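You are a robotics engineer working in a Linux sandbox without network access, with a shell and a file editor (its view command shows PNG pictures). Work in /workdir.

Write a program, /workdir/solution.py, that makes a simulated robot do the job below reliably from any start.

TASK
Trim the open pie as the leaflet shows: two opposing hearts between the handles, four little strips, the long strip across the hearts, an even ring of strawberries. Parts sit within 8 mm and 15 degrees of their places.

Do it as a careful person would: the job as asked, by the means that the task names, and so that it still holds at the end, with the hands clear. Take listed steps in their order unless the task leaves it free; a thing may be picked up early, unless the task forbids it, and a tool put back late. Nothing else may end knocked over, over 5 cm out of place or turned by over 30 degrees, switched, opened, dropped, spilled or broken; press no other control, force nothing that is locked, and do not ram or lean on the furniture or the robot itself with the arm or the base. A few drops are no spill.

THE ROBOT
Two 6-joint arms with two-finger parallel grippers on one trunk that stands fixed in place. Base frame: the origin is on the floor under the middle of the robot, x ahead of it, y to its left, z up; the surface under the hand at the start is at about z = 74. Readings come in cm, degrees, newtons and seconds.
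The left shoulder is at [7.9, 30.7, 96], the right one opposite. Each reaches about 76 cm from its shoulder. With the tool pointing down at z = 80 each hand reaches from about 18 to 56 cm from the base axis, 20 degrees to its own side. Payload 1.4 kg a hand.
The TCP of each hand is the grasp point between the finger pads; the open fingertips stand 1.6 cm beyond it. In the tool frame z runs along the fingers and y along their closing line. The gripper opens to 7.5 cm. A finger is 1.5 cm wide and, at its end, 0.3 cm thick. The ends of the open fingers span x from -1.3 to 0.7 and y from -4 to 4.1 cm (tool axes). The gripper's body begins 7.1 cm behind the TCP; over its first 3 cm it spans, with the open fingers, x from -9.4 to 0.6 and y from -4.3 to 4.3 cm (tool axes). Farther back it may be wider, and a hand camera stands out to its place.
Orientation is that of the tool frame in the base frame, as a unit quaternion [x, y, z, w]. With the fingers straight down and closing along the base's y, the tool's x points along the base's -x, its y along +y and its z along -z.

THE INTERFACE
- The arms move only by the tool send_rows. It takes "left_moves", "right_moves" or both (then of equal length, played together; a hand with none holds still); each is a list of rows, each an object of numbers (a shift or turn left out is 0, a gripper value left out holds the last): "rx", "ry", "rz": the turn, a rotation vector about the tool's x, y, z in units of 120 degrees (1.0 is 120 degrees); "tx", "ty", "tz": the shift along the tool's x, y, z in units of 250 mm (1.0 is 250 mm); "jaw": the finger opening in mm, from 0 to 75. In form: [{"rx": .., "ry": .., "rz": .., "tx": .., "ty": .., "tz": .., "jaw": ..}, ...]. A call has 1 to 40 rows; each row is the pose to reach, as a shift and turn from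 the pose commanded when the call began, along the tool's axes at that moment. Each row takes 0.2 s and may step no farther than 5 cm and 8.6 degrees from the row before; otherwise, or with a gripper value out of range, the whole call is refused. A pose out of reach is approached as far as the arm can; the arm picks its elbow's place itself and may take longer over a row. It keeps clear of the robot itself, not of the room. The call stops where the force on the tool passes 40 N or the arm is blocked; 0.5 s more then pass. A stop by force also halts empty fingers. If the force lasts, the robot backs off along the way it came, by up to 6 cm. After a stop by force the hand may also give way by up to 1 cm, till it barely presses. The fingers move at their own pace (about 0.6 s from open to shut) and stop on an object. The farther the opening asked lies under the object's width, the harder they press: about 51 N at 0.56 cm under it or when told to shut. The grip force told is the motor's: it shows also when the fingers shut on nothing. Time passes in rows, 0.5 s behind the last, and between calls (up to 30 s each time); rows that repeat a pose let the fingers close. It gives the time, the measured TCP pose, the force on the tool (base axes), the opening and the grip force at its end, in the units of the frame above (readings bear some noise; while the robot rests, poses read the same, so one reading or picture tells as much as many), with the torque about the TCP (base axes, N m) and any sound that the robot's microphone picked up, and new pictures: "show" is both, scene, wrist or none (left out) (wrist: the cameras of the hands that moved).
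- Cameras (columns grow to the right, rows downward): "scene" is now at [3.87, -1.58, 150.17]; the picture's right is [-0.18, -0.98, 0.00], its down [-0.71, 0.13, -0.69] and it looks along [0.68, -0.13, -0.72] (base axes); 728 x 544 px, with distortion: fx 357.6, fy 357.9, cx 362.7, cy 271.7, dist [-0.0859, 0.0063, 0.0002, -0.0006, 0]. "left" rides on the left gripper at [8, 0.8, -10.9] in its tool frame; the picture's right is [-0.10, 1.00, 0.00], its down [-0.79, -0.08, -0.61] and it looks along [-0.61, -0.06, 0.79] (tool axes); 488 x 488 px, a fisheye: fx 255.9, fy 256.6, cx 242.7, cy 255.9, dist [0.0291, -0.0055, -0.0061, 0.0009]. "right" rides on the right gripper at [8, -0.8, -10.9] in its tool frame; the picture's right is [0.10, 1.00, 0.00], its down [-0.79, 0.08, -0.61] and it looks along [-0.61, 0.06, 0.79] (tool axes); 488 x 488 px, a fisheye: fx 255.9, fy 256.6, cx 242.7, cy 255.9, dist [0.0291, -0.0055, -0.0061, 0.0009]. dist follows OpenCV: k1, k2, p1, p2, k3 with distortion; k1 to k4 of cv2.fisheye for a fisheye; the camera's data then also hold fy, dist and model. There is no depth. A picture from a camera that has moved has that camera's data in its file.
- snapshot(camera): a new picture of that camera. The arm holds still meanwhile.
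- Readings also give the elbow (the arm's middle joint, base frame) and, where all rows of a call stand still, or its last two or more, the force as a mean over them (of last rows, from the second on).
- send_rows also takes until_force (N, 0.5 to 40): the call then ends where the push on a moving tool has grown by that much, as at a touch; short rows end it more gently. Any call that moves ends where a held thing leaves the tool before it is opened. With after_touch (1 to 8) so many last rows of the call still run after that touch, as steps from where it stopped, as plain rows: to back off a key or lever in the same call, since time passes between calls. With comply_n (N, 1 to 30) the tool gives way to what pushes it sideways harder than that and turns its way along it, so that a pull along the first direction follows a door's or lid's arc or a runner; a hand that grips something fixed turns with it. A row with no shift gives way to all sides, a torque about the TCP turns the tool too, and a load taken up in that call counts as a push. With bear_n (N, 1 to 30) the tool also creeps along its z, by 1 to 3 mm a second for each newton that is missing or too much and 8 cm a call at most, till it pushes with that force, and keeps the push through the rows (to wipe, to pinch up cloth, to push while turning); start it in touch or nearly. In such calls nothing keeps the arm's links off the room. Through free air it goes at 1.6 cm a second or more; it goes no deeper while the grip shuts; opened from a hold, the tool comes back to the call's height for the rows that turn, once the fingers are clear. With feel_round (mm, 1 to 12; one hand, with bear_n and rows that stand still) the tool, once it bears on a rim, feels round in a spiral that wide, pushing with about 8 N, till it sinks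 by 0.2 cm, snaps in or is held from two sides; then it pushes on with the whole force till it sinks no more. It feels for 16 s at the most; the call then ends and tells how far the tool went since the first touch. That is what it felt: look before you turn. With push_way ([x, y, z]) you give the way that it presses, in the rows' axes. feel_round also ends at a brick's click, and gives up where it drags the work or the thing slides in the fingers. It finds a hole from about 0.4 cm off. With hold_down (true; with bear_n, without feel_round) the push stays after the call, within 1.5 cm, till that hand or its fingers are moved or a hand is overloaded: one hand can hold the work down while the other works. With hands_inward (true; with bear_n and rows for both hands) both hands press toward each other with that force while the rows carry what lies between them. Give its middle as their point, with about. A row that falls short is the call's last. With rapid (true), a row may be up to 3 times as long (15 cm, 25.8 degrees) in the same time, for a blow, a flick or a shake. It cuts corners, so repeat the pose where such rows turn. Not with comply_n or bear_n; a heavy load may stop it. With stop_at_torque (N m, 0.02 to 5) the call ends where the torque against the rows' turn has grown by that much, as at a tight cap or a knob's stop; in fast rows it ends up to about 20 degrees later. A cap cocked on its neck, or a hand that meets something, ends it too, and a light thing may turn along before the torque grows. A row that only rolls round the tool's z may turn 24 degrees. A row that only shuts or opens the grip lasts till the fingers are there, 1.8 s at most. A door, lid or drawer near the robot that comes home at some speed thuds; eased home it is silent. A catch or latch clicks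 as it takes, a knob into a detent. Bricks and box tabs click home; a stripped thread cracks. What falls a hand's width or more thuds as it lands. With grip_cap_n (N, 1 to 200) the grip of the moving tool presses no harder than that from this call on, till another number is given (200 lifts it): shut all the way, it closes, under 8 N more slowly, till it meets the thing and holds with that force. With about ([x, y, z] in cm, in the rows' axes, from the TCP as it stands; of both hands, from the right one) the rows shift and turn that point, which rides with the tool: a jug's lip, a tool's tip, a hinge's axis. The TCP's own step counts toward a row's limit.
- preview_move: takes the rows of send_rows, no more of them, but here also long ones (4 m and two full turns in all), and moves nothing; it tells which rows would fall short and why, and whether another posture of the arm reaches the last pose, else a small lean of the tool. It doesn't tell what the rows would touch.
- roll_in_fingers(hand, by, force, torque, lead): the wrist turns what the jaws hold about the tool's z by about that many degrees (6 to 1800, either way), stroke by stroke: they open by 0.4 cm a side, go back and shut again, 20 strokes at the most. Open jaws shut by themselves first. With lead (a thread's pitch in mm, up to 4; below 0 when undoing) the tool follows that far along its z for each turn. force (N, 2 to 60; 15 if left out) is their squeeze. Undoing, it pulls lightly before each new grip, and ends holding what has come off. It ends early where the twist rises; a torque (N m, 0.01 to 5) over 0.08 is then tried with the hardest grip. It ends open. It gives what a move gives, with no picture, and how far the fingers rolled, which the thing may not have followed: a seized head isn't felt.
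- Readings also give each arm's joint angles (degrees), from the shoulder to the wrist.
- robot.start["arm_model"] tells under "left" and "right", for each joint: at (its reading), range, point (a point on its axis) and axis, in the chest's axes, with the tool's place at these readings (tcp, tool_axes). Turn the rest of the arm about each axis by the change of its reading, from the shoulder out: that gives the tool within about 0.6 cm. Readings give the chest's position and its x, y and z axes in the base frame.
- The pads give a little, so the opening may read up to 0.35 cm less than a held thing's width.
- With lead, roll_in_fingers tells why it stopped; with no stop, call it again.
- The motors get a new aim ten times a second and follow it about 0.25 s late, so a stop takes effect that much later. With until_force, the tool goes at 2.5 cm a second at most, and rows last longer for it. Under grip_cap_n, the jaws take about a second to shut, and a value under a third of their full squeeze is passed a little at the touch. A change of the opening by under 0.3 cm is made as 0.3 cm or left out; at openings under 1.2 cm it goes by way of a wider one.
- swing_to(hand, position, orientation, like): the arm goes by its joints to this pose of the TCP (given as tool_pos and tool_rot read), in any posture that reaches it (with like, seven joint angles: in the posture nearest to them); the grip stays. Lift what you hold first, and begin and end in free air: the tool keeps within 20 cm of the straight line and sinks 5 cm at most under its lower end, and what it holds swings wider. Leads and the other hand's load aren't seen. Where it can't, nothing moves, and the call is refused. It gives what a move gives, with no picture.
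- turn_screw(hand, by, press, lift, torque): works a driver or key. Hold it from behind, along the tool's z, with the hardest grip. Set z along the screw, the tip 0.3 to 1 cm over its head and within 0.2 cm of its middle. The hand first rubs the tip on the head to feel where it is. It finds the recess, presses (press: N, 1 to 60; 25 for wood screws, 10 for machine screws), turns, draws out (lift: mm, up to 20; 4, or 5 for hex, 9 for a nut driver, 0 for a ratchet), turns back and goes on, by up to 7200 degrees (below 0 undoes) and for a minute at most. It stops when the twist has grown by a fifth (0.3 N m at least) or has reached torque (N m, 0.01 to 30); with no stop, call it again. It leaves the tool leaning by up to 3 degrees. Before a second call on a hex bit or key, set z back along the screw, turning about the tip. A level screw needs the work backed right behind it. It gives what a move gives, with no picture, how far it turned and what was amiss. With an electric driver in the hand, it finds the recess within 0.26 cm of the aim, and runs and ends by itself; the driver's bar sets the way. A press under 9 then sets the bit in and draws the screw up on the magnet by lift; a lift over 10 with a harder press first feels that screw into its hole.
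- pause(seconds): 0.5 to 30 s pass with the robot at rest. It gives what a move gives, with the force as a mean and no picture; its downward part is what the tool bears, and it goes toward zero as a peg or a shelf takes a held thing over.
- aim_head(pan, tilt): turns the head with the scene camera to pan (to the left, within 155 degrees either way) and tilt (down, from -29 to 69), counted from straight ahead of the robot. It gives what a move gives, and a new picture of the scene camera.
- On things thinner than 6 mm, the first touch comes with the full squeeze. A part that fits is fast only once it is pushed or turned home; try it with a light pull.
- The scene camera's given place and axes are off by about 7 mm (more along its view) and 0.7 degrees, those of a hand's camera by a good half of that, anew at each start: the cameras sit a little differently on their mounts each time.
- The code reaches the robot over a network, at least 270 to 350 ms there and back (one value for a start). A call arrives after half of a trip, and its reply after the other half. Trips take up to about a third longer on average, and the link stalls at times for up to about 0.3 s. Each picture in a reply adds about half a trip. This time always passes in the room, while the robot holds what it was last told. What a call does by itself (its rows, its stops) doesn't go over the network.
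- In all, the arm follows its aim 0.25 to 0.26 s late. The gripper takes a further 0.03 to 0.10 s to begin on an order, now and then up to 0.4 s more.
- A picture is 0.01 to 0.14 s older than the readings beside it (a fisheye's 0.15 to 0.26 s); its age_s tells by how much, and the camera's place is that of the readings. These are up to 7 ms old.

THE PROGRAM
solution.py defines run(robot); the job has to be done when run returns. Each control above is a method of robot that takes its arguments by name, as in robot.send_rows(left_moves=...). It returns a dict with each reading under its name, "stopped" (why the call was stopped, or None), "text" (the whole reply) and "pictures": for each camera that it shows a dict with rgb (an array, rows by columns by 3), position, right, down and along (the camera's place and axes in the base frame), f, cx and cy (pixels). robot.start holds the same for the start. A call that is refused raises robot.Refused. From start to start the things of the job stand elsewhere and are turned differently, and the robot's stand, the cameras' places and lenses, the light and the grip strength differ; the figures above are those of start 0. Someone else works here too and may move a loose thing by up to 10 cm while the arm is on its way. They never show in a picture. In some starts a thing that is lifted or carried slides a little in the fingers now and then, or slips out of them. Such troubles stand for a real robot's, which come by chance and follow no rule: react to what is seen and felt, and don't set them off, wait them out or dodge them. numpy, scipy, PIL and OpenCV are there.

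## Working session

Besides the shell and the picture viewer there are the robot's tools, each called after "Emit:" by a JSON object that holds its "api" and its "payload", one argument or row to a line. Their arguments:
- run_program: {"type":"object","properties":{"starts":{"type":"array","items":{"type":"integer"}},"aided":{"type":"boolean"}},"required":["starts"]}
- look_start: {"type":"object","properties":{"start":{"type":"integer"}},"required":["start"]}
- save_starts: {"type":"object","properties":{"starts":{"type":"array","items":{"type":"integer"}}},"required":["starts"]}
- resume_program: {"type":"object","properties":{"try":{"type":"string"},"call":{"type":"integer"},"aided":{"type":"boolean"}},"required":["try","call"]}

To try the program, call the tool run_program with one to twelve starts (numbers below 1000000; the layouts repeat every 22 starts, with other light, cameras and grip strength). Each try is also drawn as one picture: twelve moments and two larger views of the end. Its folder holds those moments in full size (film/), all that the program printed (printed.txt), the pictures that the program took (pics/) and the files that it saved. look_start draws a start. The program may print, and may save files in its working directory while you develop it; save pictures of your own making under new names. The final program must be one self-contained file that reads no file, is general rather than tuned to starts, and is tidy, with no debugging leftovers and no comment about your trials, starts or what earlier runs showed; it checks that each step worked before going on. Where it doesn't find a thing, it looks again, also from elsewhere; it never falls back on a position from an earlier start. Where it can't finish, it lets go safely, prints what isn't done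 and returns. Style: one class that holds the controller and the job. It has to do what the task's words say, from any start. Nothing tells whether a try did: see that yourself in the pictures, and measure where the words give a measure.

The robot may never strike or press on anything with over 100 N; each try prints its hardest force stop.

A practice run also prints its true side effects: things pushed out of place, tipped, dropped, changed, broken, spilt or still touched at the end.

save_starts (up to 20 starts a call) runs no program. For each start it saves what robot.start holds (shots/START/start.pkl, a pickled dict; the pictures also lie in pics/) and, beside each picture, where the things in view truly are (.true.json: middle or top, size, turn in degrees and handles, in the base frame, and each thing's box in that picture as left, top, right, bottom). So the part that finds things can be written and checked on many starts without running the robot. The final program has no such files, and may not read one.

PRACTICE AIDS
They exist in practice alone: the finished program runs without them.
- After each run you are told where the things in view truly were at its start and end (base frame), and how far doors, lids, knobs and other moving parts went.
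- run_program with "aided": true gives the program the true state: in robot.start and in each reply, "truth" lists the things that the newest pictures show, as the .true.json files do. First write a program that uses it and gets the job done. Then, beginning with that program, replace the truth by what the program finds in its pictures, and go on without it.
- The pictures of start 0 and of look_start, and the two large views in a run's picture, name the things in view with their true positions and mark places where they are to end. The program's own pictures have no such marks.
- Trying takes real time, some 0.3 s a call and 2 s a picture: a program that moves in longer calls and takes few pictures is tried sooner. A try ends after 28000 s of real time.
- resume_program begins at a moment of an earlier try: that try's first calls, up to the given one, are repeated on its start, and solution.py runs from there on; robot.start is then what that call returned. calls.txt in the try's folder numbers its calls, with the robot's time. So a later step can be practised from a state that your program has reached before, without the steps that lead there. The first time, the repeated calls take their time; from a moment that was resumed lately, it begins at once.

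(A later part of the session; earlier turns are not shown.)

```bash
cd /workdir; cat src/p3_move.py src/p4_plan.py
```

```text
    # ---- Moving ----

    def call(self, control, **arguments):
        """Use one of the robot's controls, and keep its readings."""
        before = {hand: self.joints(hand)[0] for hand in HANDS}
        self.reading = getattr(self.robot, control)(**arguments)
        for hand, arm in self.arms.items():
            arm.lean = np.clip(arm.lean + (self.joints(hand)[0] - before[hand]) / BACKLASH, -1, 1)

    def swing(self, hand, q):
        """Go by the robot's own means. After that it is known which pose the next rows count from."""
        pose = shift(arm_base(hand)) @ forward(q)
        self.call("swing_to", hand=hand, position=pose[:3, 3].tolist(),
                  orientation=Rotation.from_matrix(pose[:3, :3]).as_quat().tolist())
        self.arms[hand].command, self.arms[hand].in_step = q, not self.reading["stopped"]

    def with_lead(self, hand, path, push):
        """What to ask of the joints so that they follow a path in spite of their friction and of a push
        that the tool is to exert. Also gives the way in which each joint moves last, if it clearly does."""
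        arm, steps = self.arms[hand], np.diff(path, axis=0)
        ways = np.sign(steps) * (abs(steps) > 0.002) * (np.ptp(path, axis=0) > 0.08)
        ways[0] = ways[1]
        levers = (forward(path[-1] + np.eye(6))[:, :3, 3] - forward(path[-1])[:3, 3]) * np.degrees(0.01)
        middle = arm.sag + levers @ push / STIFFNESS
        lead, last, asked = arm.command - path[0], np.zeros(6), []
        for q, way in zip(path[1:], ways):
            last = np.where(way == 0, last, way)
            wanted = np.where(last == 0, np.clip(lead, middle - arm.lag, middle + arm.lag), middle + last * arm.lag)
            lead = lead + np.clip(wanted - lead, -0.75, 0.75)
            asked.append(q + lead)
        return np.array(asked), last * (last * (path[-1] - path[len(path) // 2]) > 0.1)

    def send(self, paths, jaw=None, look=False, pace=1.0, pushes=None):
        """Lead the arms along paths of joint readings, easing in and out."""
        paths = {hand: np.vstack([self.joints(hand), path]) for hand, path in paths.items()}
        steps = np.array([unrigid(inverse(forward(path[:-1])) @ forward(path[1:])) for path in paths.values()])
        turns = np.array([abs(np.diff(path, axis=0)).max(1) for path in paths.values()])
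        effort = np.max([length(steps[..., :3]) / 2.8, length(steps[..., 3:]) / 5.8, turns / 8.0], (0, 1)) / pace
        run = np.r_[0, np.cumsum(effort + 1e-6)]
        legs = int(run[-1] / 20) + 1
        count = int(run[-1] / legs) + 3
        speed = np.r_[0, 0, np.minimum(np.minimum(np.arange(count), np.arange(count)[::-1]) + 1, 3), 0]
        for leg in range(legs):
            pictured = look and leg == legs - 1
            at = (leg + np.cumsum(np.r_[speed, [0] * pictured]) / speed.sum()) * run[-1] / legs
            moves, asked, ways = {}, {}, {}
            for hand, path in paths.items():
                part = np.transpose([np.interp(at, run, joint) for joint in path.T])
                asked[hand], ways[hand] = self.with_lead(hand, part, pushes[hand] if pushes else np.zeros(3))
                rows = unrigid(inverse(forward(self.arms[hand].command)) @ forward(asked[hand])) / ROW_UNITS
                grip = {} if jaw is None else {"jaw": 10.0 * jaw}
                moves[hand + "_moves"] = [dict(zip(ROW_KEYS, row.tolist()), **grip) for row in rows]
            self.call("send_rows", **moves, show="wrist" if pictured else "none")
            for hand in paths:
                self.note_arrival(hand, asked[hand][-1], ways[hand] * (pushes is None))
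            if self.mishap():
                raise Trouble(self.mishap())
        for hand in paths if look else ():
            self.study(self.make_view(hand, self.reading["pictures"][hand]))

    def mishap(self):
        return self.reading["stopped"] or "out of reach" in self.reading["text"] and "a pose was out of reach"

    def note_arrival(self, hand, asked, way):
        """Keep track of the commanded pose, and learn how far the joints trail it."""
        arm, q = self.arms[hand], self.joints(hand)
        arm.command, arm.parked = asked, False
        if self.mishap():
            arm.command, arm.in_step = q + arm.sag, False
        elif q[2] > 20:
            error = np.clip(asked - q - arm.sag - way * arm.lag, -0.4, 0.4) * (way != 0)
            arm.sag += 0.2 * error
            arm.lag = np.clip(arm.lag + 0.1 * error * way, 0.5 * FRICTION_LAG, 2.5 * FRICTION_LAG)

    def set_jaw(self, hand, opening, cap=200.0, rows=2):
        moves = {hand + "_moves": [{"jaw": 10.0 * min(opening, 7.5)}] * rows}
        self.call("send_rows", **moves, grip_cap_n=cap, show="none")
        self.note_arrival(hand, self.arms[hand].command, np.zeros(6))

    def grip_force(self, hand):
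        return self.reading[hand + "_grip_force"]

    def pinch_berry(self, hand, hold):
        """Take hold of a berry without denting it, then fix the opening so that the grip can't tighten.

        The fingers shut in steps of 0.3 cm, so the opening that they start from decides how hard they end.
        """
        for less in (0.0, 0.14, 0.07):
            if less:
                self.set_jaw(hand, hold.jaw + 0.3 - less)
            self.set_jaw(hand, 0.0, cap=2.0)
            if self.grip_force(hand) > 5.5:
                self.call("pause", seconds=0.5)
            if self.jaw(hand) < 0.5 * hold.width:
                break
            if self.grip_force(hand) > 1.9:
                self.set_jaw(hand, self.jaw(hand), rows=1)
                return True
        return False

    def pinch_pastry(self, hand, hold):
        """Even under a force cap the fingers can crush pastry, so they make one short step from just beside it."""
        for less in (0.0, 0.07, 0.14):
            aim = hold.width - min(0.3, 0.105 * hold.width) - less
            if less:
                self.set_jaw(hand, hold.jaw + 0.2)
            self.set_jaw(hand, aim + 0.44)
            self.set_jaw(hand, np.clip(aim, self.jaw(hand) - 0.5, self.jaw(hand) - 0.38), rows=1)
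            self.call("pause", seconds=0.7)
            if self.grip_force(hand) > 0.8:
                return True
        return False

    def line(self, hand, pose):
        """The joints' path for a straight move to a pose."""
        start, parts = self.tool_pose(hand), np.linspace(0, 1, 9)[1:, None]
        path = self.joints_for(hand, start @ rigid(parts * unrigid(inverse(start) @ pose)))
        swivel = path[-1, 0] - self.joints(hand)[0]
        path[:, 0] += parts[:, 0] * BACKLASH * (np.sign(swivel) - self.arms[hand].lean) * (abs(swivel) > 0.08)
        return np.clip(path, JOINT_LOW - 2, JOINT_HIGH + 2)

    def reach(self, hand, pose, **options):
        self.send({hand: self.line(hand, pose)}, pace=0.5, **options)

    def settle(self, hand, pose):
        """Go straight to a pose, and make up for what the joints fall short by."""
        for within in (0.18, 0.2, 0.25, 0.3):
            self.reach(hand, pose)
            miss = self.tool_pose(hand)[:3, 3] - pose[:3, 3]
            if length(miss) < within:
                break
        if length(miss / [0.6, 0.6, 1.0]) > 1:
            raise Trouble("the hand fell short of its aim")

    def come_down(self, hand, target, above):
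        """Stop just short of a pose until the hand's camera confirms the aim, then go down to it."""
        for _ in range(3):
            self.reach(hand, backed(target(), above), look=True)
            if length(self.tool_pose(hand)[:2, 3] - backed(target(), above)[:2, 3]) < 0.4:
                break
        self.settle(hand, target())

    def hover(self, hand, pose, **options):
        self.travel(hand, self.joints_for(hand, backed(pose, HOVER)), look=True, **options)

    def rise(self, hand, **options):
        self.reach(hand, backed(self.tool_pose(hand), HOVER), **options)

    def travel(self, hand, q, **options):
        """Go to other joint readings, in an arc that is high enough to clear what lies between."""
        arm = self.arms[hand]
        if not arm.in_step:
            self.swing(hand, self.joints(hand))
        points = np.vstack(hand_points(max(self.jaw(hand), options.get("jaw", 0.0))))
        if arm.held:
            points = np.vstack([points, apply(arm.held.seat, SHAPES[arm.held.thing.kind])])
        heights, parts = self.heights()[-1], np.linspace(0, 1, 25)[1:, None]
        straight = self.joints(hand) + parts * (np.clip(q, JOINT_LOW, JOINT_HIGH) - self.joints(hand))
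        arc = np.minimum(1.5 * np.sin(np.pi * parts), 1) * [0, -1, 0, 0, 0, 0]

        def risk(lift):
            room = clearance(apply(self.tool_pose(hand, straight + lift * arc), points), heights)
            return np.sum(np.maximum(2.0 - room, 0) ** 2) + 0.3 * lift

        self.send({hand: straight + min((0, 2, 4, 7, 10, 14, 19, 25), key=risk) * arc}, **options)

    def park(self, hands=HANDS):
        for hand in hands:
            arm, q = self.arms[hand], PARKED * [SIDE[hand], 1, 1, 1, 1, 1]
            if self.looks == 0:
                self.swing(hand, q)
            elif not arm.parked:
                self.travel(hand, q)
            arm.parked = True

    def make_way_for(self, hand):
        self.park(other for other in HANDS if other != hand)

    # ---- Looking about ----

    def survey(self, pan, tilt):
        self.park()
        self.call("aim_head", pan=pan, tilt=tilt)
        self.spread[self.head, self.head] += (0.15 * HEAD_SPREAD) ** 2
        view = self.make_view("scene", self.reading["pictures"]["scene"])
        self.study(view)
        return view

    def look_at(self, hand, spot, twist=0.0):
        """Take a close picture of a spot from a safe height."""
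        aside, tilt, distance = combinations([0, -20, 20, -45, 45], np.arange(-20, 55, 7), [10, 13, 16, 20, 25, 32, 40])
        heading = bearing(spot - arm_base(hand)) + twist + aside
        tools = shift(spot) @ hand_turn(heading, tilt) @ shift(np.c_[0 * tilt - 1.5, 0 * tilt, -distance])
        costs = self.awkwardness(hand, tools) + distance / 8 + abs(aside) / 40
        costs[clearance(apply(tools, np.vstack(hand_points(4.0))), np.maximum(self.heights()[-1], CRUST)) < 4] = np.inf
        if np.isfinite(costs.min()):
            self.make_way_for(hand)
            self.travel(hand, self.joints_for(hand, tools[np.argmin(costs)]), jaw=5.0, look=True)

    @staticmethod
    def reaches(spots):
        """How far out each arm has to reach for these spots."""
        return [length((spots - arm_base(hand))[..., :2]) for hand in HANDS]

    def nearer_hand(self, spot):
        return HANDS[np.argmin(self.reaches(spot))]

    def look_closely(self, things, twists=(0.0, 40.0)):
        for thing in [thing for thing in things if thing.origin is not None][:3]:
            for twist in twists:
                self.look_at(self.nearer_hand(self.position(thing)), self.position(thing), twist)

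    def missing(self):
        return [thing for thing in (self.pie, *self.parts) if thing.lost]

    def search(self):
        """Seek the lost things: where they were last, then from the head, then all over the table."""
        self.look_closely(self.missing(), twists=[0.0])
        for aim in HEAD_AIMS:
            if self.missing():
                self.survey(*aim)
        self.look_closely(self.missing(), twists=[45.0, -45.0])
        for y, x in zip(*combinations(np.arange(-70.0, 45.0, 22.0), [40.0, 62.0])):
            spot = np.array([x, y, BOARD])
            if self.missing() and self.table[cells(spot)]:
                self.look_at(self.nearer_hand(spot), spot)
        for thing in self.missing():
            thing.sought = True

    def keep_track(self):
        """Whatever has gone missing may now be in the way, so it is sought at once."""
        if not all(thing.sought for thing in self.missing()):
            self.search()

    def get_bearings(self):
        """Map the table, and let each hand's camera see the things from several sides to learn its errors."""
        self.park()
        self.call("aim_head", pan=HEAD_AIMS[0][0], tilt=HEAD_AIMS[0][1])
        view = self.make_view("scene", self.reading["pictures"]["scene"])
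        self.map_table(view)
        self.study(view)
        if self.pie.lost:
            self.search()
        if self.pie.lost:
            raise Trouble("the pie was not found")
        for hand in HANDS:
            spots = [self.position(self.pie) + [0, 0, FILLING - TABLE]]
            others = [self.position(part) for part in self.resting() if self.nearer_hand(self.position(part)) == hand]
            for twist in (0.0, 45.0, -45.0, 0.0, 30.0):
                self.look_at(hand, spots[-1], twist)
                spots.append(max(others + spots[:1], key=lambda spot: length(spot - np.array(spots)).min()))
        self.map_table(self.survey(*HEAD_AIMS[0]))

    # ---- Planning ----

    def heights(self, without=(), only=None):
        """Maps of how high things stand, each grown by one of the MARGINS."""
        heights = np.where(self.clutter, np.float32(CLUTTER), self.ground) if only is None else 0 * self.ground
        if only is None and self.pie.origin is not None:
            pie = self.pose(self.pie)
            for shape, top in ((HANDLE_SHAPES[0], HANDLE), (HANDLE_SHAPES[1], HANDLE), (SHAPES["pie"], CRUST),
                               (revolved([(0.0, 11.4)], 48), CRUST - 0.4), (revolved([(0.0, 11.0)], 48), FILLING)):
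                draw(heights, apply(pie, shape), top)
        parts = [part for part in (self.resting() if only is None else only) if part not in without and not part.lost]
        for points in sorted((apply(self.pose(part), SHAPES[part.kind]) for part in parts), key=lambda p: p[:, Z].max()):
            draw(heights, points, points[:, Z].max())
        return [cv2.dilate(heights, disc(margin / CELL)) for margin in MARGINS]

    def awkwardness(self, hand, tools):
        """A cost for each tool pose, from the joints' nearness to their ends; infinite if out of reach."""
        q = self.joints_for(hand, tools)
        room = np.minimum(q - JOINT_LOW, JOINT_HIGH - q)
        room[..., 2] = np.minimum(room[..., 2], q[..., 2] + self.arm_errors(hand, self.state)[1][2] - STRAIGHTEST - 0.1)
        tilt = np.degrees(np.arccos(np.clip(-tools[..., Z, Z], -1, 1)))
        costs = 1.5 * np.sum(np.maximum(1 - room / JOINT_COMFORT, 0) ** 2, -1) + (tilt / 45) ** 2 + (q[..., 5] / 180) ** 2
        platform = length(np.maximum(apply(tools, HAND_CORNERS)[..., ::2] - PLATFORM_EDGE, 0)).min(-1) - PLATFORM_ROOM
        return np.where(np.minimum(room.min(-1), platform) > 0, costs + np.maximum(1 - platform / 3, 0), np.inf)

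    def pose_costs(self, hand, tools, jaw, maps):
        """How hard it is for the hand to come down to each of these poses; infinite where it can't."""
        costs = self.awkwardness(hand, tools)
        able = np.isfinite(costs)
        if able.any():
            ends, body = (apply(tools[able], points) for points in hand_points(jaw))
            blocked = (clearance(ends, maps[0]) < -0.1) | (clearance(body, maps[2]) < 0.25)
            tight = (0.7 * (clearance(ends, maps[1]) < -0.1) + 0.2 * (clearance(ends, maps[2]) < -0.1)
                     + np.maximum(1.5 - clearance(body, maps[2]), 0))
            above = np.minimum(self.awkwardness(hand, backed(tools[able], HOVER)),
                               self.awkwardness(hand, backed(tools[able], HOVER / 2)) + 2.0)
            costs[able] = np.where(blocked, np.inf, np.maximum(costs[able], above) + tight)
        return costs

    def hold_costs(self, hand, holds, poses, maps):
        """The cost of each hold for each of a thing's poses."""
        return np.array([hold.cost + self.pose_costs(hand, poses @ hold.tool, hold.jaw, maps) for hold in holds])

    def free_spots(self, thing, lean):
        """Poses in which a thing could be put down for a while: by spot, by turn, and all those alike."""
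        taken = self.heights(without=[thing])[0] > BOARD + 0.1
        edges = cv2.morphologyEx(self.ground, cv2.MORPH_GRADIENT, disc(1)) > 0
        room = CELL * ndimage.distance_transform_edt(self.table & ~taken & ~self.reserved)
        level = CELL * ndimage.distance_transform_edt(~edges)
        size = length(SHAPES[thing.kind][:, :2]).max()
        spots = np.c_[tuple(combinations(np.arange(31.0, 62.0, 3.5), np.arange(-58.0, 45.0, 3.5)))]
        spots = spots[(room[cells(spots)] > size + 2.8) & (level[cells(spots)] > size + 1.0)]
        spots = spots[np.argsort(length(spots - self.position(thing)[:2]))][::len(spots) // 60 + 1]
        yaws = np.arange(0, 360 if lean else SYMMETRY[thing.kind], 15.0)
        poses = np.array([resting_pose(thing.kind, spot, self.ground[cells(spot)], yaws, lean) for spot in spots])
        poses = poses.reshape(-1, 4, 4)
        return poses[:, None] if lean else alike(thing.kind, poses)

    def plan(self, thing, goals, relay=False, holds=None):
        """The best move that brings a thing to one of the goals or, with relay, to a spot on the way there."""
        lying = self.is_lying(thing)
        holds, maps = holds or holds_for(thing.kind, lying), self.heights(without=[thing])
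        starts, ends = alike(thing.kind, self.pose(thing)), goals[None]
        take = {hand: self.hold_costs(hand, holds, starts, maps) for hand in HANDS}
        if not goals.size or not np.isfinite(list(take.values())).any():
            return None
        if relay:
            ends = self.free_spots(thing, LYING_TILT * lying)
        put = {hand: np.full((len(holds),) + ends.shape[:2], np.inf) for hand in HANDS}
        onward = np.full(len(ends), np.inf if relay else 0.0)
        for hand in HANDS if ends.size else ():
            finish = self.hold_costs(hand, holds, goals, maps).min(1) if relay else np.full(len(holds), np.inf)
            useful = np.flatnonzero(np.isfinite(np.minimum(take[hand].min(1), finish)))
            if len(useful):
                put[hand][useful] = self.hold_costs(hand, [holds[k] for k in useful], ends, maps)
            onward = np.minimum(onward, (put[hand].min(2) + finish[:, None]).min(0) + RELAY_COST)
        outlying = np.min(self.reaches(ends[..., :3, 3]), 0) - 46.0
        carry = 0.015 * length(ends[..., :3, 3] - self.position(thing)) + 0.06 * np.maximum(outlying, 0)
        variety = min(thing.setbacks, 3) * np.random.default_rng(thing.setbacks).random(len(holds))
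        best = None
        for hand in HANDS if ends.size else ():
            costs = (take[hand].min(1) + variety)[:, None, None] + put[hand] + onward[:, None] + carry
            k, end, like = np.unravel_index(np.argmin(costs), costs.shape)
            if np.isfinite(costs[k, end, like]) and (best is None or costs[k, end, like] + thing.setbacks < best.cost):
                best = Record(thing=thing, hand=hand, hold=holds[k], start=starts[np.argmin(take[hand][k])],
                              goal=ends[end, like], cost=costs[k, end, like] + thing.setbacks)
        return best

    def best_move(self, things, goals_of):
        """The easiest move that brings one of the things to its goals, or nearer to them."""
        moves = [self.plan(thing, goals_of(thing)) for thing in things]
        cheapest = min((move.cost for move in moves if move), default=np.inf)
        for thing in sorted(things, key=lambda thing: thing.setbacks) if cheapest > RELAY_COST + 2 else ():
            moves.append(self.plan(thing, goals_of(thing), relay=True))
            if moves[-1]:
                break
        return min(filter(None, moves), key=lambda move: move.cost, default=None)

    def plan_stroke(self, berry):
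        """The best way to draw a far berry nearer, with the side of the shut fingers laid on its top."""
        spot, points = self.position(berry), apply(self.pose(berry), SHAPES["berry"])
        hand, top = self.nearer_hand(spot), points[points[:, Z] > points[:, Z].max() - 0.05].mean(0)
        aside, tilt, side, beyond, stroke = combinations(np.arange(-30, 31, 5), [66, 69, 72], [-1, 1],
                                                         [0.7, 1.2, 2.0], [2.5, 5.0])
        heading, maps = bearing(spot - arm_base(hand)) + aside, self.heights(without=[berry])
        tools = (shift(top) @ hand_turn(heading, tilt, 90.0 * side)
                 @ shift(np.c_[0 * side + 0.1, side * (0.3 + 0.26 * beyond), beyond - 1.6]))
        ways = shift(-stroke[:, None] * turn(Z, heading)[:, :3, X])
        costs = np.maximum(*(self.pose_costs(hand, poses, 0.0, maps) for poses in (tools, ways @ tools)))
        costs[clearance(apply(ways, points), maps[0]) < -0.3] = np.inf
        costs += abs(aside) / 20 - beyond - stroke / 2
        best = np.argmin(costs)
        if np.isfinite(costs[best]):
            return Record(thing=berry, hand=hand, hold=None, tool=shift(-spot) @ tools[best], way=ways[best])
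        return None

    def move_aside(self, things):
        """The easiest move that takes one of the things to a free spot; for a berry any hold will do."""
        for thing in sorted(things, key=lambda thing: (thing.setbacks, self.position(thing)[X])):
            spots = self.free_spots(thing, LYING_TILT * self.is_lying(thing)).reshape(-1, 4, 4)
            move = self.plan(thing, spots)
            if move is None and thing.kind == "berry":
                holds = rough_holds(self.is_lying(thing))
                costs = self.hold_costs(self.nearer_hand(self.position(thing)), holds,
                                        alike("berry", self.pose(thing)), self.heights(without=[thing]))
                move = self.plan(thing, spots, holds=[holds[k] for k in np.argsort(costs.min(1))[:20]])
            if move:
                return move
        return None
```

```bash
cd /workdir; cat src/p5_job.py; cat dev/build.py; cat dev/devlog.py
```

```text
    # ---- Handling the parts ----

    def pick(self, move):
        """Take a thing in the planned hold, steering by the hand's camera."""
        hand, thing, hold = move.hand, move.thing, move.hold

        def target():
            pose = max(alike(thing.kind, self.pose(thing)), key=lambda pose: np.sum(pose[:3, :3] * move.start[:3, :3]))
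            change = unrigid(inverse(move.start) @ pose)
            if thing.lost or length(change[:3]) > 1.5 or length(change[3:]) > 20:
                raise Trouble(f"a {thing.kind} is not where it was")
            return pose @ hold.tool

        def cost(jaw):
            return self.pose_costs(hand, target()[None], jaw, self.heights([thing]))[0]

        self.make_way_for(hand)
        jaw = hold.jaw + WIDER * (cost(hold.jaw + WIDER) < cost(hold.jaw) + 0.5)
        self.hover(hand, target(), jaw=jaw)
        if not np.isfinite(cost(jaw - 0.3)):
            raise Trouble(f"there is no room to take a {thing.kind} this way")
        self.come_down(hand, target, 2.5 if thing.kind == "berry" else 1.5)
        if not (self.pinch_berry if thing.kind == "berry" else self.pinch_pastry)(hand, hold):
            self.suppose(thing, self.pose(thing), [0.5, 0.5, 0.05, 0.3, 0.3, 10.0])
            thing.lost = True
            self.set_jaw(hand, jaw)
            raise Trouble(f"the fingers did not get a {thing.kind} properly")
        seat = rigid(unrigid(inverse(self.tool_pose(hand)) @ target()) * [1, 0, 1, 0, 1, 0]) @ inverse(hold.tool)
        squashed = apply(seat, SHAPES[thing.kind]) * [1, min(self.jaw(hand) / hold.width, 1), 1]
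        self.arms[hand].held = Record(thing=thing, hold=hold, seat=seat, shape=apply(inverse(seat), squashed),
                                      source=target() @ inverse(hold.tool))
        self.suppose(thing, seat, SEATED, hand)
        thing.place = None
        self.rise(hand, look=True)

    def check_grip(self, hand):
        held = self.arms[hand].held
        if self.grip_force(hand) < 0.45:
            self.let_go(hand, spread=(1.5, 30.0))
            held.thing.lost = True
            raise Trouble(f"a {held.thing.kind} slipped out of the fingers")

    def let_go(self, hand, spread=(0.3, 5.0)):
        held = self.arms[hand].held
        pose, self.arms[hand].held = self.pose(held.thing), None
        self.suppose_resting(held.thing, pose[:3, 3], self.yaw(held.thing, pose),
                             held.thing.kind == "berry" and pose[Z, Z] < 0.8, spread)
        self.set_jaw(hand, held.hold.jaw)

    def put(self, hand, goal):
        """Set the held thing down in a pose, steering by the hand's camera. A pose on the pie rides with it."""
        held, pie, on_pie = self.arms[hand].held, self.pose(self.pie), self.on_pie(goal[:3, 3])

        def target():
            self.check_grip(hand)
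            wanted = self.pose(self.pie) @ inverse(pie) @ goal if on_pie else goal
            if on_pie and (self.pie.lost or length(wanted[:3, 3] - goal[:3, 3]) > 2.0):
                raise Trouble("the pie is not where it was")
            if clearance(apply(wanted, 0.7 * SHAPES[held.thing.kind]), self.heights()[0]) < -0.2:
                raise Trouble(f"there is no room to put down a {held.thing.kind}")
            tool, seat = wanted @ held.hold.tool, self.local_pose(held.thing)
            if held.thing.kind != "berry":
                tool = turn(Z, -unrigid(tool @ seat @ inverse(wanted))[3 + Z]) @ tool
            return raised(shift(wanted[:3, 3] - (tool @ seat)[:3, 3]) @ tool, 0.05)

        self.hover(hand, target())
        self.come_down(hand, target, 1.2)
        self.let_go(hand)
        self.rise(hand, look=True)

    def put_away(self, hand):
        """Set the held thing down on the easiest free spot, or else where it came from."""
        held = self.arms[hand].held
        leans = (0.0, RIGHTING_LEAN, LYING_TILT) if held.thing.kind == "berry" else (0.0,)
        poses = np.vstack([self.free_spots(held.thing, lean).reshape(-1, 4, 4) for lean in leans] + [held.source[None]])
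        costs = self.pose_costs(hand, poses @ held.hold.tool, held.hold.jaw, self.heights())
        costs += 0.02 * length(poses[:, :3, 3] - self.position(held.thing))
        costs[-1] = 100.0
        self.put(hand, poses[np.argmin(costs)])

    def put_below(self, hand):
        """Set the held thing down on whatever is under it."""
        thing, tool = self.arms[hand].held.thing, self.tool_pose(hand)
        points = np.vstack([apply(tool, np.vstack(hand_points(self.jaw(hand)))), apply(self.pose(thing), SHAPES[thing.kind])])
        try:
            self.reach(hand, raised(tool, 0.2 - clearance(points, self.heights()[0])))
        finally:
            self.let_go(hand, spread=(1.5, 30.0))

    def recover(self, hand):
        """After trouble: get the hand up and empty."""
        for put_down in (self.put_away, self.put_away, self.put_below, None):
            try:
                if self.arms[hand].held:
                    self.check_grip(hand)
                tips = apply(self.tool_pose(hand), hand_points(self.jaw(hand))[0])
                if clearance(tips, self.heights()[0]) < HOVER / 2:
                    self.rise(hand, look=True)
                if not self.arms[hand].held:
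                    return
                put_down(hand)
            except (Trouble, self.robot.Refused) as trouble:
                print("Trouble:", trouble)

    def draw_nearer(self, move):
        """Slide a berry toward the robot under a light touch; the soft arm gives way by what it is sent too low."""
        hand, berry, start = move.hand, move.thing, self.position(move.thing)

        def target():
            if berry.lost or length(self.position(berry) - start) > 1.5:
                raise Trouble("a berry is not where it was")
            return shift(self.position(berry)) @ move.tool

        self.make_way_for(hand)
        self.hover(hand, target(), jaw=3.0)
        self.reach(hand, raised(target(), 2.0), look=True)
        self.reach(hand, raised(target(), 0.7), jaw=0.0)
        pressed = raised(target(), -1.8)
        self.reach(hand, pressed)
        self.suppose_resting(berry, start + 0.7 * move.way[:3, 3], self.yaw(berry), self.is_lying(berry))
        berry.lost = True
        self.send({hand: self.line(hand, move.way @ pressed)}, pace=0.2)
        self.reach(hand, raised(self.tool_pose(hand), 3.0))
        self.rise(hand, look=True, jaw=4.0)
        if berry.lost or length(self.position(berry) - start) < 1.0:
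            raise Trouble("a berry did not come nearer")

    def carry_out(self, move):
        try:
            if move.hold is None:
                self.draw_nearer(move)
            else:
                self.pick(move)
                self.put(move.hand, move.goal)
        except (Trouble, self.robot.Refused) as trouble:
            print("Trouble:", trouble)
            move.thing.setbacks += 1
            self.recover(move.hand)

    # ---- Sliding the pie ----

    def pie_frame(self):
        """The pie's pose with y along its handles and x away from the robot."""
        return max(self.pose(self.pie) @ turn(Z, np.array([90.0, 270.0])), key=lambda pose: pose[X, X])

    def hooks(self, distance):
        """Poses in the pie's frame in which the shut fingers stand behind the handles, to pull it that far."""
        frame, hooks = self.pie_frame(), {}
        maps = self.heights(without=[part for part in self.parts if not self.is_on_pie(part)])
        steepest = 54.0 if min(self.reaches(frame[:3, 3])) < 51 else 66.0
        inward, tilt, depth = combinations(np.arange(0.0, 50.0, 8.0), np.arange(38.0, steepest, 3.0), [0.7, 0.2])
        along = frame @ shift(np.linspace(0.0, 1.0, 5)[:, None, None] * [-distance - HOOK_GAP, 0, 0])
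        body, boards = hand_points(0.0)[1], cv2.dilate(self.ground, disc(MARGINS[1] / CELL))
        for hand in HANDS:
            tools = (shift([3.05 + HOOK_GAP, SIDE[hand] * 14.5, HANDLE - TABLE - 0.2])
                     @ hand_turn(-SIDE[hand] * inward, tilt) @ shift(np.c_[0 * depth - 0.7, 0 * depth, depth]))
            costs = sum(self.awkwardness(hand, raised(along[[0, -1]] @ tools, above)).sum(0) for above in (0.0, HOVER))
            room = np.minimum(clearance(apply(frame @ tools, body), maps[0]),
                              clearance(apply(along @ tools, body), boards).min(0) - 0.3)
            costs += np.where(room < -0.15, np.inf, (inward / 30) ** 2 - 6 * depth + np.maximum(tilt - 53, 0) / 2)
            if not np.isfinite(costs.min()):
                return None
            hooks[hand] = tools[np.argmin(costs)]
        return hooks

    def is_on_pie(self, part):
        return part.origin is not None and self.on_pie(self.position(part))

    def swept(self, distance, hooks):
        """The points that the pie, and the hands that pull it, pass through."""
        pie = [revolved([(0.0, 11.2), (1.6, 12.1), (3.2, 12.9)], 90), apply(turn(Z, 90), np.vstack(HANDLE_SHAPES))]
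        hands = [apply(hook, np.vstack(hand_points(0.0))) for hook in hooks.values()]
        along = self.pie_frame() @ shift(np.linspace(0.2, 1.0, 30)[:, None] * [-distance, 0, 0])
        return np.vstack([*apply(along, np.vstack(pie + hands)), apply(self.pie_frame(), np.vstack(hands))])

    def in_the_way(self, distance, hooks):
        swept = self.swept(distance, hooks)
        return [part for part in self.resting() if not part.lost and not self.is_on_pie(part)
                and clearance(swept, self.heights(only=[part])[1]) < 0.3]

    def slide_pie(self, distance):
        """Pull the pie toward the robot, with a finger behind each handle."""
        hooks = self.hooks(distance)
        for hand in HANDS:
            self.hover(hand, self.pie_frame() @ hooks[hand], jaw=3.0)
            self.set_jaw(hand, 0.0)
        if self.pie.lost or self.in_the_way(distance, hooks):
            raise Trouble("the pie's way is not clear")
        for hand in HANDS:
            self.come_down(hand, lambda: self.pie_frame() @ hooks[hand], 3.0)
        frame, before = self.pie_frame(), self.pose(self.pie)
        try:
            self.drag(frame, hooks, distance + HOOK_GAP)
        finally:
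            done = max(-self.hook_shifts(frame, hooks)[:, X].mean() - HOOK_GAP, 0.0)
            self.suppose(self.pie, shift(-done * frame[:3, X]) @ before, [1.0, 1.0, 0.02, 0.02, 0.02, 5.0])
            self.take_along(before)
            for clear in ([0.0, 0.0, 0.0], HOOK_GAP * frame[:3, X], [0.0, 0.0, HOVER]):
                self.send({hand: self.line(hand, shift(clear) @ self.tool_pose(hand)) for hand in HANDS}, pace=0.5)
        for hand in HANDS:
            self.reach(hand, raised(self.tool_pose(hand), 3.0), jaw=4.0, look=True)

    def hook_shifts(self, frame, hooks):
        return np.array([(inverse(frame) @ self.tool_pose(hand) - hooks[hand])[:3, 3] for hand in HANDS])

    def drag(self, frame, hooks, distance):
        """Pull in short steps, each with just the force that it takes. A finger that rides up bears down."""
        forces, got, rise, step, stalls = np.zeros(2), np.zeros(2), np.zeros(2), HOOK_GAP, 0
        while got.mean() < distance - 0.5 and stalls < 3 and rise.max() < 1.8:
            aims = np.minimum(0.7 * got + 0.3 * got.mean() + step, distance)
            pushes = -np.c_[forces, np.zeros(2), 2.0 * np.maximum(rise - 0.5, 0)] @ frame[:3, :3].T
            self.send({hand: self.line(hand, frame @ shift([-aim, 0, 0]) @ hooks[hand]) for hand, aim in zip(HANDS, aims)},
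                      pace=0.25, pushes=dict(zip(HANDS, pushes)))
            before, (got, _, rise) = got, self.hook_shifts(frame, hooks).T * [[-1], [1], [1]]
            progress = np.mean(got - before)
            stalls = (stalls + 1) * (progress < 0.3 and forces.max() == PULL_FORCE)
            forces = np.clip(forces + np.clip(3.0 * (aims - got), -1.5, 2.0), 0.0, PULL_FORCE)
            step = np.clip(2.0 * progress, 0.8, 2.0)

    def pull_needed(self):
        """How far the pie should come so that both hands can work all over it, as far as the boards allow."""
        frame = self.pie_frame()
        boards = cv2.dilate(self.ground, disc(1.2 / CELL))
        for distance in np.arange(28.0):
            middle, further = apply(frame, np.array([[-distance, 0, 0], [-distance - 1, 0, 0]]))
            front = further[:2] + circle(11.0, 72)[20:53]
            if max(self.reaches(middle)) < 52 or further[X] < 41 or boards[cells(front)].max() > TABLE + 0.1:
                break
        return next((pull for pull in (distance, min(distance, 5.0)) if pull > 3 and self.hooks(pull)), 0.0)

    def fetch_pie(self):
        """Bring the pie within easy reach, after clearing its way."""
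        for _ in range(16):
            self.keep_track()
            distance = 0.0 if self.pie.lost else self.pull_needed()
            if not distance:
                break
            hooks, lane = self.hooks(distance), np.zeros(MAP_SHAPE, np.uint8)
            draw(lane, self.swept(distance, hooks), 1)
            self.reserved, blockers = lane > 0, self.in_the_way(distance, hooks)
            try:
                if blockers:
                    move = self.move_aside(blockers)
                    if move is None:
                        break
                    self.carry_out(move)
                else:
                    self.slide_pie(distance)
            except (Trouble, self.robot.Refused) as trouble:
                print("Trouble:", trouble)
                for hand in HANDS:
                    self.recover(hand)
        self.reserved[:] = False

    # ---- The job ----

    def goals(self, index):
        """The poses that are right for a place of the design."""
        kind, along, across, yaw = DESIGN[index]
        pie = self.pose(self.pie)
        floor = FILLING + PASTRY_THICKNESS * (kind == "long strip")
        return alike(kind, resting_pose(kind, (pie @ [along, across, 0, 1])[:2], floor, bearing(pie[:3, X]) + yaw))

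    def miss(self, part, index):
        """How far a part is from a place: in cm, and in degrees."""
        errors = unrigid(inverse(self.goals(index)) @ self.pose(part))
        return length(errors[0, :3]), (90.0 * self.is_lying(part) if part.kind == "berry" else length(errors[:, 3:]).min())

    def open_places(self):
        """Match the parts that lie right with their places, and give the places that are left, in their order."""
        for part in self.resting():
            slack, part.place = 1.0 + 0.4 * (part.place is not None or part.setbacks > 2), None
            for index in (index for index, (kind, *_) in enumerate(DESIGN) if kind == part.kind and not part.lost):
                distance, angle = self.miss(part, index)
                if distance < 0.45 * slack and angle < 8.0 * slack:
                    part.place = index
        places = set(range(len(DESIGN))) - {part.place for part in self.parts}
        kinds = [kind for kind, *_ in DESIGN]
        return sorted(places, key=lambda index: (kinds.index(kinds[index]), -self.goals(index)[0, X, 3]))

    def next_move(self, places):
        """The move that best serves the first of the open places, or another of its kind."""
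        kind = DESIGN[places[0]][0]
        loose = [part for part in self.resting() if part.place is None and not part.lost]
        parts = [part for part in loose if part.kind == kind]
        strays = [part for part in loose if self.is_on_pie(part)]
        if any(part.kind != kind for part in strays):
            return self.move_aside(strays)
        parts = strays or parts
        far = [part for part in parts if kind == "berry" and min(self.reaches(self.position(part))) > FAR]
        standing = [part for part in parts if not self.is_lying(part) and part not in far]
        places = [index for index in places if DESIGN[index][0] == kind]
        if strays:
            places.sort(key=lambda index: self.miss(strays[0], index)[0])
        for leans in ([0.0], [-10.0, 10.0]) if kind.endswith("strip") else ([0.0],):
            for index in places[:3] if standing else ():
                goals = (self.goals(index)[:, None] @ turn(X, np.array(leans))).reshape(-1, 4, 4)
                move = self.best_move(standing, lambda part: raised(goals, leans[-1] / 100))
                if move:
                    return move
        lying = [part for part in parts if self.is_lying(part)]
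        move = self.best_move(lying, lambda part: self.free_spots(part, RIGHTING_LEAN)[:, 0])
        for berry in () if move else far:
            if berry.setbacks % 4 < 3 and not self.is_lying(berry):
                move = move or self.plan_stroke(berry)
        if move is None:
            neighbours = [other for other in loose if other not in parts
                          and any(length(self.position(other) - self.position(part)) < 8 for part in parts)]
            move = self.move_aside([part for part in parts + neighbours if part.setbacks < 8])
            for berry in far:
                move = move or berry.setbacks < 8 and self.plan_stroke(berry)
            if move:
                move.thing.setbacks += 1
        return move

    def trim(self):
        """Fill the open places one by one, until a last look finds them all filled."""
        checked, searches = False, 0
        for _ in range(70):
            self.keep_track()
            places = self.open_places()
            move = self.next_move(places) if places and not self.pie.lost else None
            if move:
                self.carry_out(move)
                checked = False
            elif not places and not checked:
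                self.inspect()
                checked = True
            elif places and searches < 4:
                kind = DESIGN[places[0]][0]
                self.look_closely([part for part in self.resting() if part.kind == kind and part.place is None])
                self.search()
                searches += 1
            else:
                break

    def inspect(self):
        middle = self.position(self.pie) + [0, 0, FILLING - TABLE]
        for twist in (-30.0, 30.0):
            self.look_at(self.nearer_hand(middle), middle, twist)

    def run(self):
        try:
            self.get_bearings()
            self.fetch_pie()
            self.trim()
        except (Trouble, self.robot.Refused) as trouble:
            print("Trouble:", trouble)
        for hand in HANDS:
            self.recover(hand)
        self.park()
        left = range(len(DESIGN)) if self.pie.origin is None else self.open_places()
        print("Not done: " + ", ".join(DESIGN[index][0] for index in left) if left else "The pie is trimmed.")


def run(robot):
    PieTrimmer(robot).run()
import sys,glob
core=''.join(open(f).read() for f in sorted(glob.glob('/workdir/src/p?_*.py')))
mode=sys.argv[1] if len(sys.argv)>1 else 'dev'
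if mode!='final':
    core+='\nVERBOSE, STOP = %r, %r\n'%('v' in sys.argv[2:],mode)+open('/workdir/dev/devlog.py').read()
if mode.startswith('x'):
    core+=open('/workdir/dev/%s.py'%mode).read()
compile(core,'solution.py','exec')
open('/workdir/solution.py','w').write(core); print(mode,len(core.splitlines()),'lines')


import pickle, time, traceback, os
LIMIT, SEARCHES = 2200, 8
np.set_printoptions(precision=2, suppress=True, linewidth=200)
NAME = {'thick pastry heart': 'heart', 'little pastry strip': 'little strip', 'long pastry strip': 'long strip', 'hulled strawberry': 'berry', 'open strawberry pie': 'pie'}


def plain(x):
    if isinstance(x, Record):
        return {'__rec__': id(x), **{k: plain(v) for k, v in x.__dict__.items()}}
    if isinstance(x, dict):
        return {k: plain(v) for k, v in x.items()}
    if isinstance(x, list):
        return [plain(v) for v in x]
    return x


class Dev(PieTrimmer):
    n = 0
    stage = ''
    maps = None

    def say(self, *a):
        print('%3d %5.1f' % (self.n, self.reading['t']), *a, flush=True)

    def name(self, t):
        return 'pie' if t is self.pie else '%s%d' % (t.kind.replace(' ', '_'), self.parts.index(t))

    def call(self, control, **a):
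        self.n += 1
        if self.reading['t'] > LIMIT:
            raise TimeoutError('dev time limit')
        super().call(control, **a)
        self.calls = getattr(self, 'calls', [])
        self.calls.append(dict(n=self.n, control=control, stage=self.stage, cmd={h: self.arms[h].command.copy() for h in HANDS}, hands=[h for h in HANDS if h + '_moves' in a],
                               r={k: v for k, v in self.reading.items() if k != 'pictures'}))
        if self.reading['stopped']:
            self.say('STOPPED', self.reading['stopped'])

    def dump(self, name):
        d = {k: v for k, v in self.__dict__.items() if k not in ('robot', 'calls', 'ground', 'table', 'clutter', 'reserved', 'maps')}
        d['reading'] = dict(self.reading, pictures={c: {k: v for k, v in p.items() if k != 'rgb'} for c, p in self.reading['pictures'].items()})
        d['maps'] = [cv2.imencode('.png', m.astype(np.uint8))[1] for m in (self.ground > 74.1, self.table, self.clutter, self.reserved)]
        pickle.dump(plain(d), open(name, 'wb'))

    def study(self, view):
        self.dump('s%03d_%s.pkl' % (self.n, view.camera))
        before = [t.lost for t in (self.pie, *self.parts)]
        cam = self.camera_pose(view)
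        t0 = time.process_time()
        super().study(view)
        now = self.camera_pose(view)
        ch = [('-' if t.lost else '+') + self.name(t) for t, b in zip((self.pie, *self.parts), before) if t.lost != b]
        held = view.camera != 'scene' and self.arms[view.camera].held
        self.say('   look', view.camera, self.stage, '%.1fs' % (time.process_time() - t0), 'cam', unrigid(inverse(cam) @ now), 'seen', sum(t.seen == self.looks for t in self.parts), 'pie' * (self.pie.seen == self.looks), *ch,
                 *(('held', held.thing.seen == self.looks, self.state[held.thing.slots]) if held else ()))

    def truth_of(self, t):
        T = [x for x in self.reading.get('truth') or [] if NAME.get(x['name']) == t.kind]
        if T:
            x = min(T, key=lambda x: length(self.position(t)[:2] - x['centre'][:2]))
            return 'true %s yaw %s tilt %s' % (x['centre'], x['yaw'], x['tilt'])
        return ''

    def reach(self, hand, pose, **o):
        super().reach(hand, pose, **o)
        if VERBOSE:
            self.say('      reach err', self.tool_pose(hand)[:3, 3] - pose[:3, 3], unrigid(inverse(pose) @ self.tool_pose(hand))[3:], 'F', self.reading[hand + '_ft_force'])

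    def settle(self, hand, pose):
        super().settle(hand, pose)
        self.say('     settled', self.tool_pose(hand)[:3, 3] - pose[:3, 3])

    def set_jaw(self, hand, jaw, **o):
        b = self.jaw(hand)
        super().set_jaw(hand, jaw, **o)
        self.grips = getattr(self, 'grips', []) + ['%d>%d/%d' % (b * 100 + .5, self.jaw(hand) * 100 + .5, self.grip_force(hand) * 10 + .5)]

    def pinch_berry(self, *a):
        self.grips = []
        ok = super().pinch_berry(*a)
        self.say('     grip', ok, *self.grips)
        return ok

    def pinch_pastry(self, hand, *a):
        self.grips = []
        ok = super().pinch_pastry(hand, *a)
        self.say('     grip', ok, *self.grips, self.jaw(hand), self.grip_force(hand))
        return ok

    def pick(self, m):
        tool = m.start @ m.hold.tool
        tilt = lambda p: np.degrees(np.arccos(-p[2, 2]))
        self.say('PICK', self.name(m.thing), m.hand, 'cost %.1f' % m.cost, 'at', m.start[:3, 3], 'lying' * int(m.start[2, 2] < .8), 'to', m.goal[:3, 3], 'tilt %.0f/%.0f' % (tilt(tool), tilt(m.goal @ m.hold.tool)), 'slant %.2f' % tool[2, 1], 'w %.2f' % m.hold.width, 'jaw %.1f' % m.hold.jaw, 'q', self.joints_for(m.hand, tool).round())
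        self.stage = 'pick'
        super().pick(m)

    def draw_nearer(self, m):
        self.say('RAKE', self.name(m.thing), self.position(m.thing), 'r %.1f' % min(self.reaches(self.position(m.thing))), 'lying' * int(self.is_lying(m.thing)), m.way[:3, 3])
        self.stage = 'rake'
        super().draw_nearer(m)
        self.say('RAKED', self.position(m.thing), 'r %.1f' % min(self.reaches(self.position(m.thing))), 'lying' * int(self.is_lying(m.thing)))

    def put(self, hand, goal):
        t = self.arms[hand].held.thing
        self.stage = 'put'
        super().put(hand, goal)
        i = min((i for i, d in enumerate(DESIGN) if d[0] == t.kind), key=lambda i: self.miss(t, i)[0])
        self.say('PUT', self.name(t), 'seen' if t.seen == self.looks else 'LOST' if t.lost else 'UNSEEN', self.position(t), 'yaw %.0f' % self.yaw(t), 'lying' * int(self.is_lying(t)), 'off', self.position(t) - goal[:3, 3], 'miss %d %.2f %.0f' % (i, *self.miss(t, i)) if self.is_on_pie(t) else '', self.truth_of(t))
        self.stage = ''

    def slide_pie(self, d):
        self.say('SLIDE', d, self.position(self.pie), self.yaw(self.pie))
        self.stage = 'slide'
        super().slide_pie(d)
        self.stage = ''
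        self.say('SLID', self.position(self.pie), self.yaw(self.pie), self.pie.lost, self.truth_of(self.pie))

    def send(self, paths, **o):
        super().send(paths, **o)
        if o.get('pushes'):
            self.say('      loaded', *[(self.tool_pose(h)[:3, 3], (self.arms[h].command - self.joints(h)).round(1), o['pushes'][h].round(1)) for h in paths])

    def search(self):
        self.say('SEARCH', *[self.name(t) for t in self.missing()])
        self.searches = getattr(self, 'searches', 0) + 1
        if self.searches > SEARCHES:
            raise TimeoutError('dev search limit')
        super().search()

    def world(self):
        for t in (self.pie, *self.parts):
            self.say('  ', self.name(t), 'LOST' * t.lost, *((self.position(t), 'yaw %.0f' % self.yaw(t), 'lying' * int(self.is_lying(t)), t.place, '%.2f %.0f' % self.miss(t, t.place) if t.place is not None else '') if t.origin is not None else ()))

    def get_bearings(self):
        super().get_bearings()
        self.world()
        self.dump('world.pkl')
        if STOP == 'bearings':
            raise Trouble('stop')

    def fetch_pie(self):
        super().fetch_pie()
        if STOP == 'fetch':
            raise Trouble('stop')

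    def run(self):
        t0 = time.time()
        try:
            super().run()
        except Exception:
            print(traceback.format_exc())
        self.world()
        self.dump('end.pkl')
        pickle.dump(self.calls, open('calls.pkl', 'wb'))
        print('real %.0f s, cpu %.0f s' % (time.time() - t0, time.process_time()))


def run(robot):
    import contextlib, sys
    with open('log.txt', 'w') as f, contextlib.redirect_stdout(f):
        Dev(robot).run()
    L = open('log.txt').read().splitlines()
    print('\n'.join(x[:110] for x in L if x.startswith(('Trouble', 'Not done', 'The pie', 'real', 'Traceback')))[-900:])
```

```bash
cd /workdir; python dev/build.py dev
```

```text
dev 1744 lines
```

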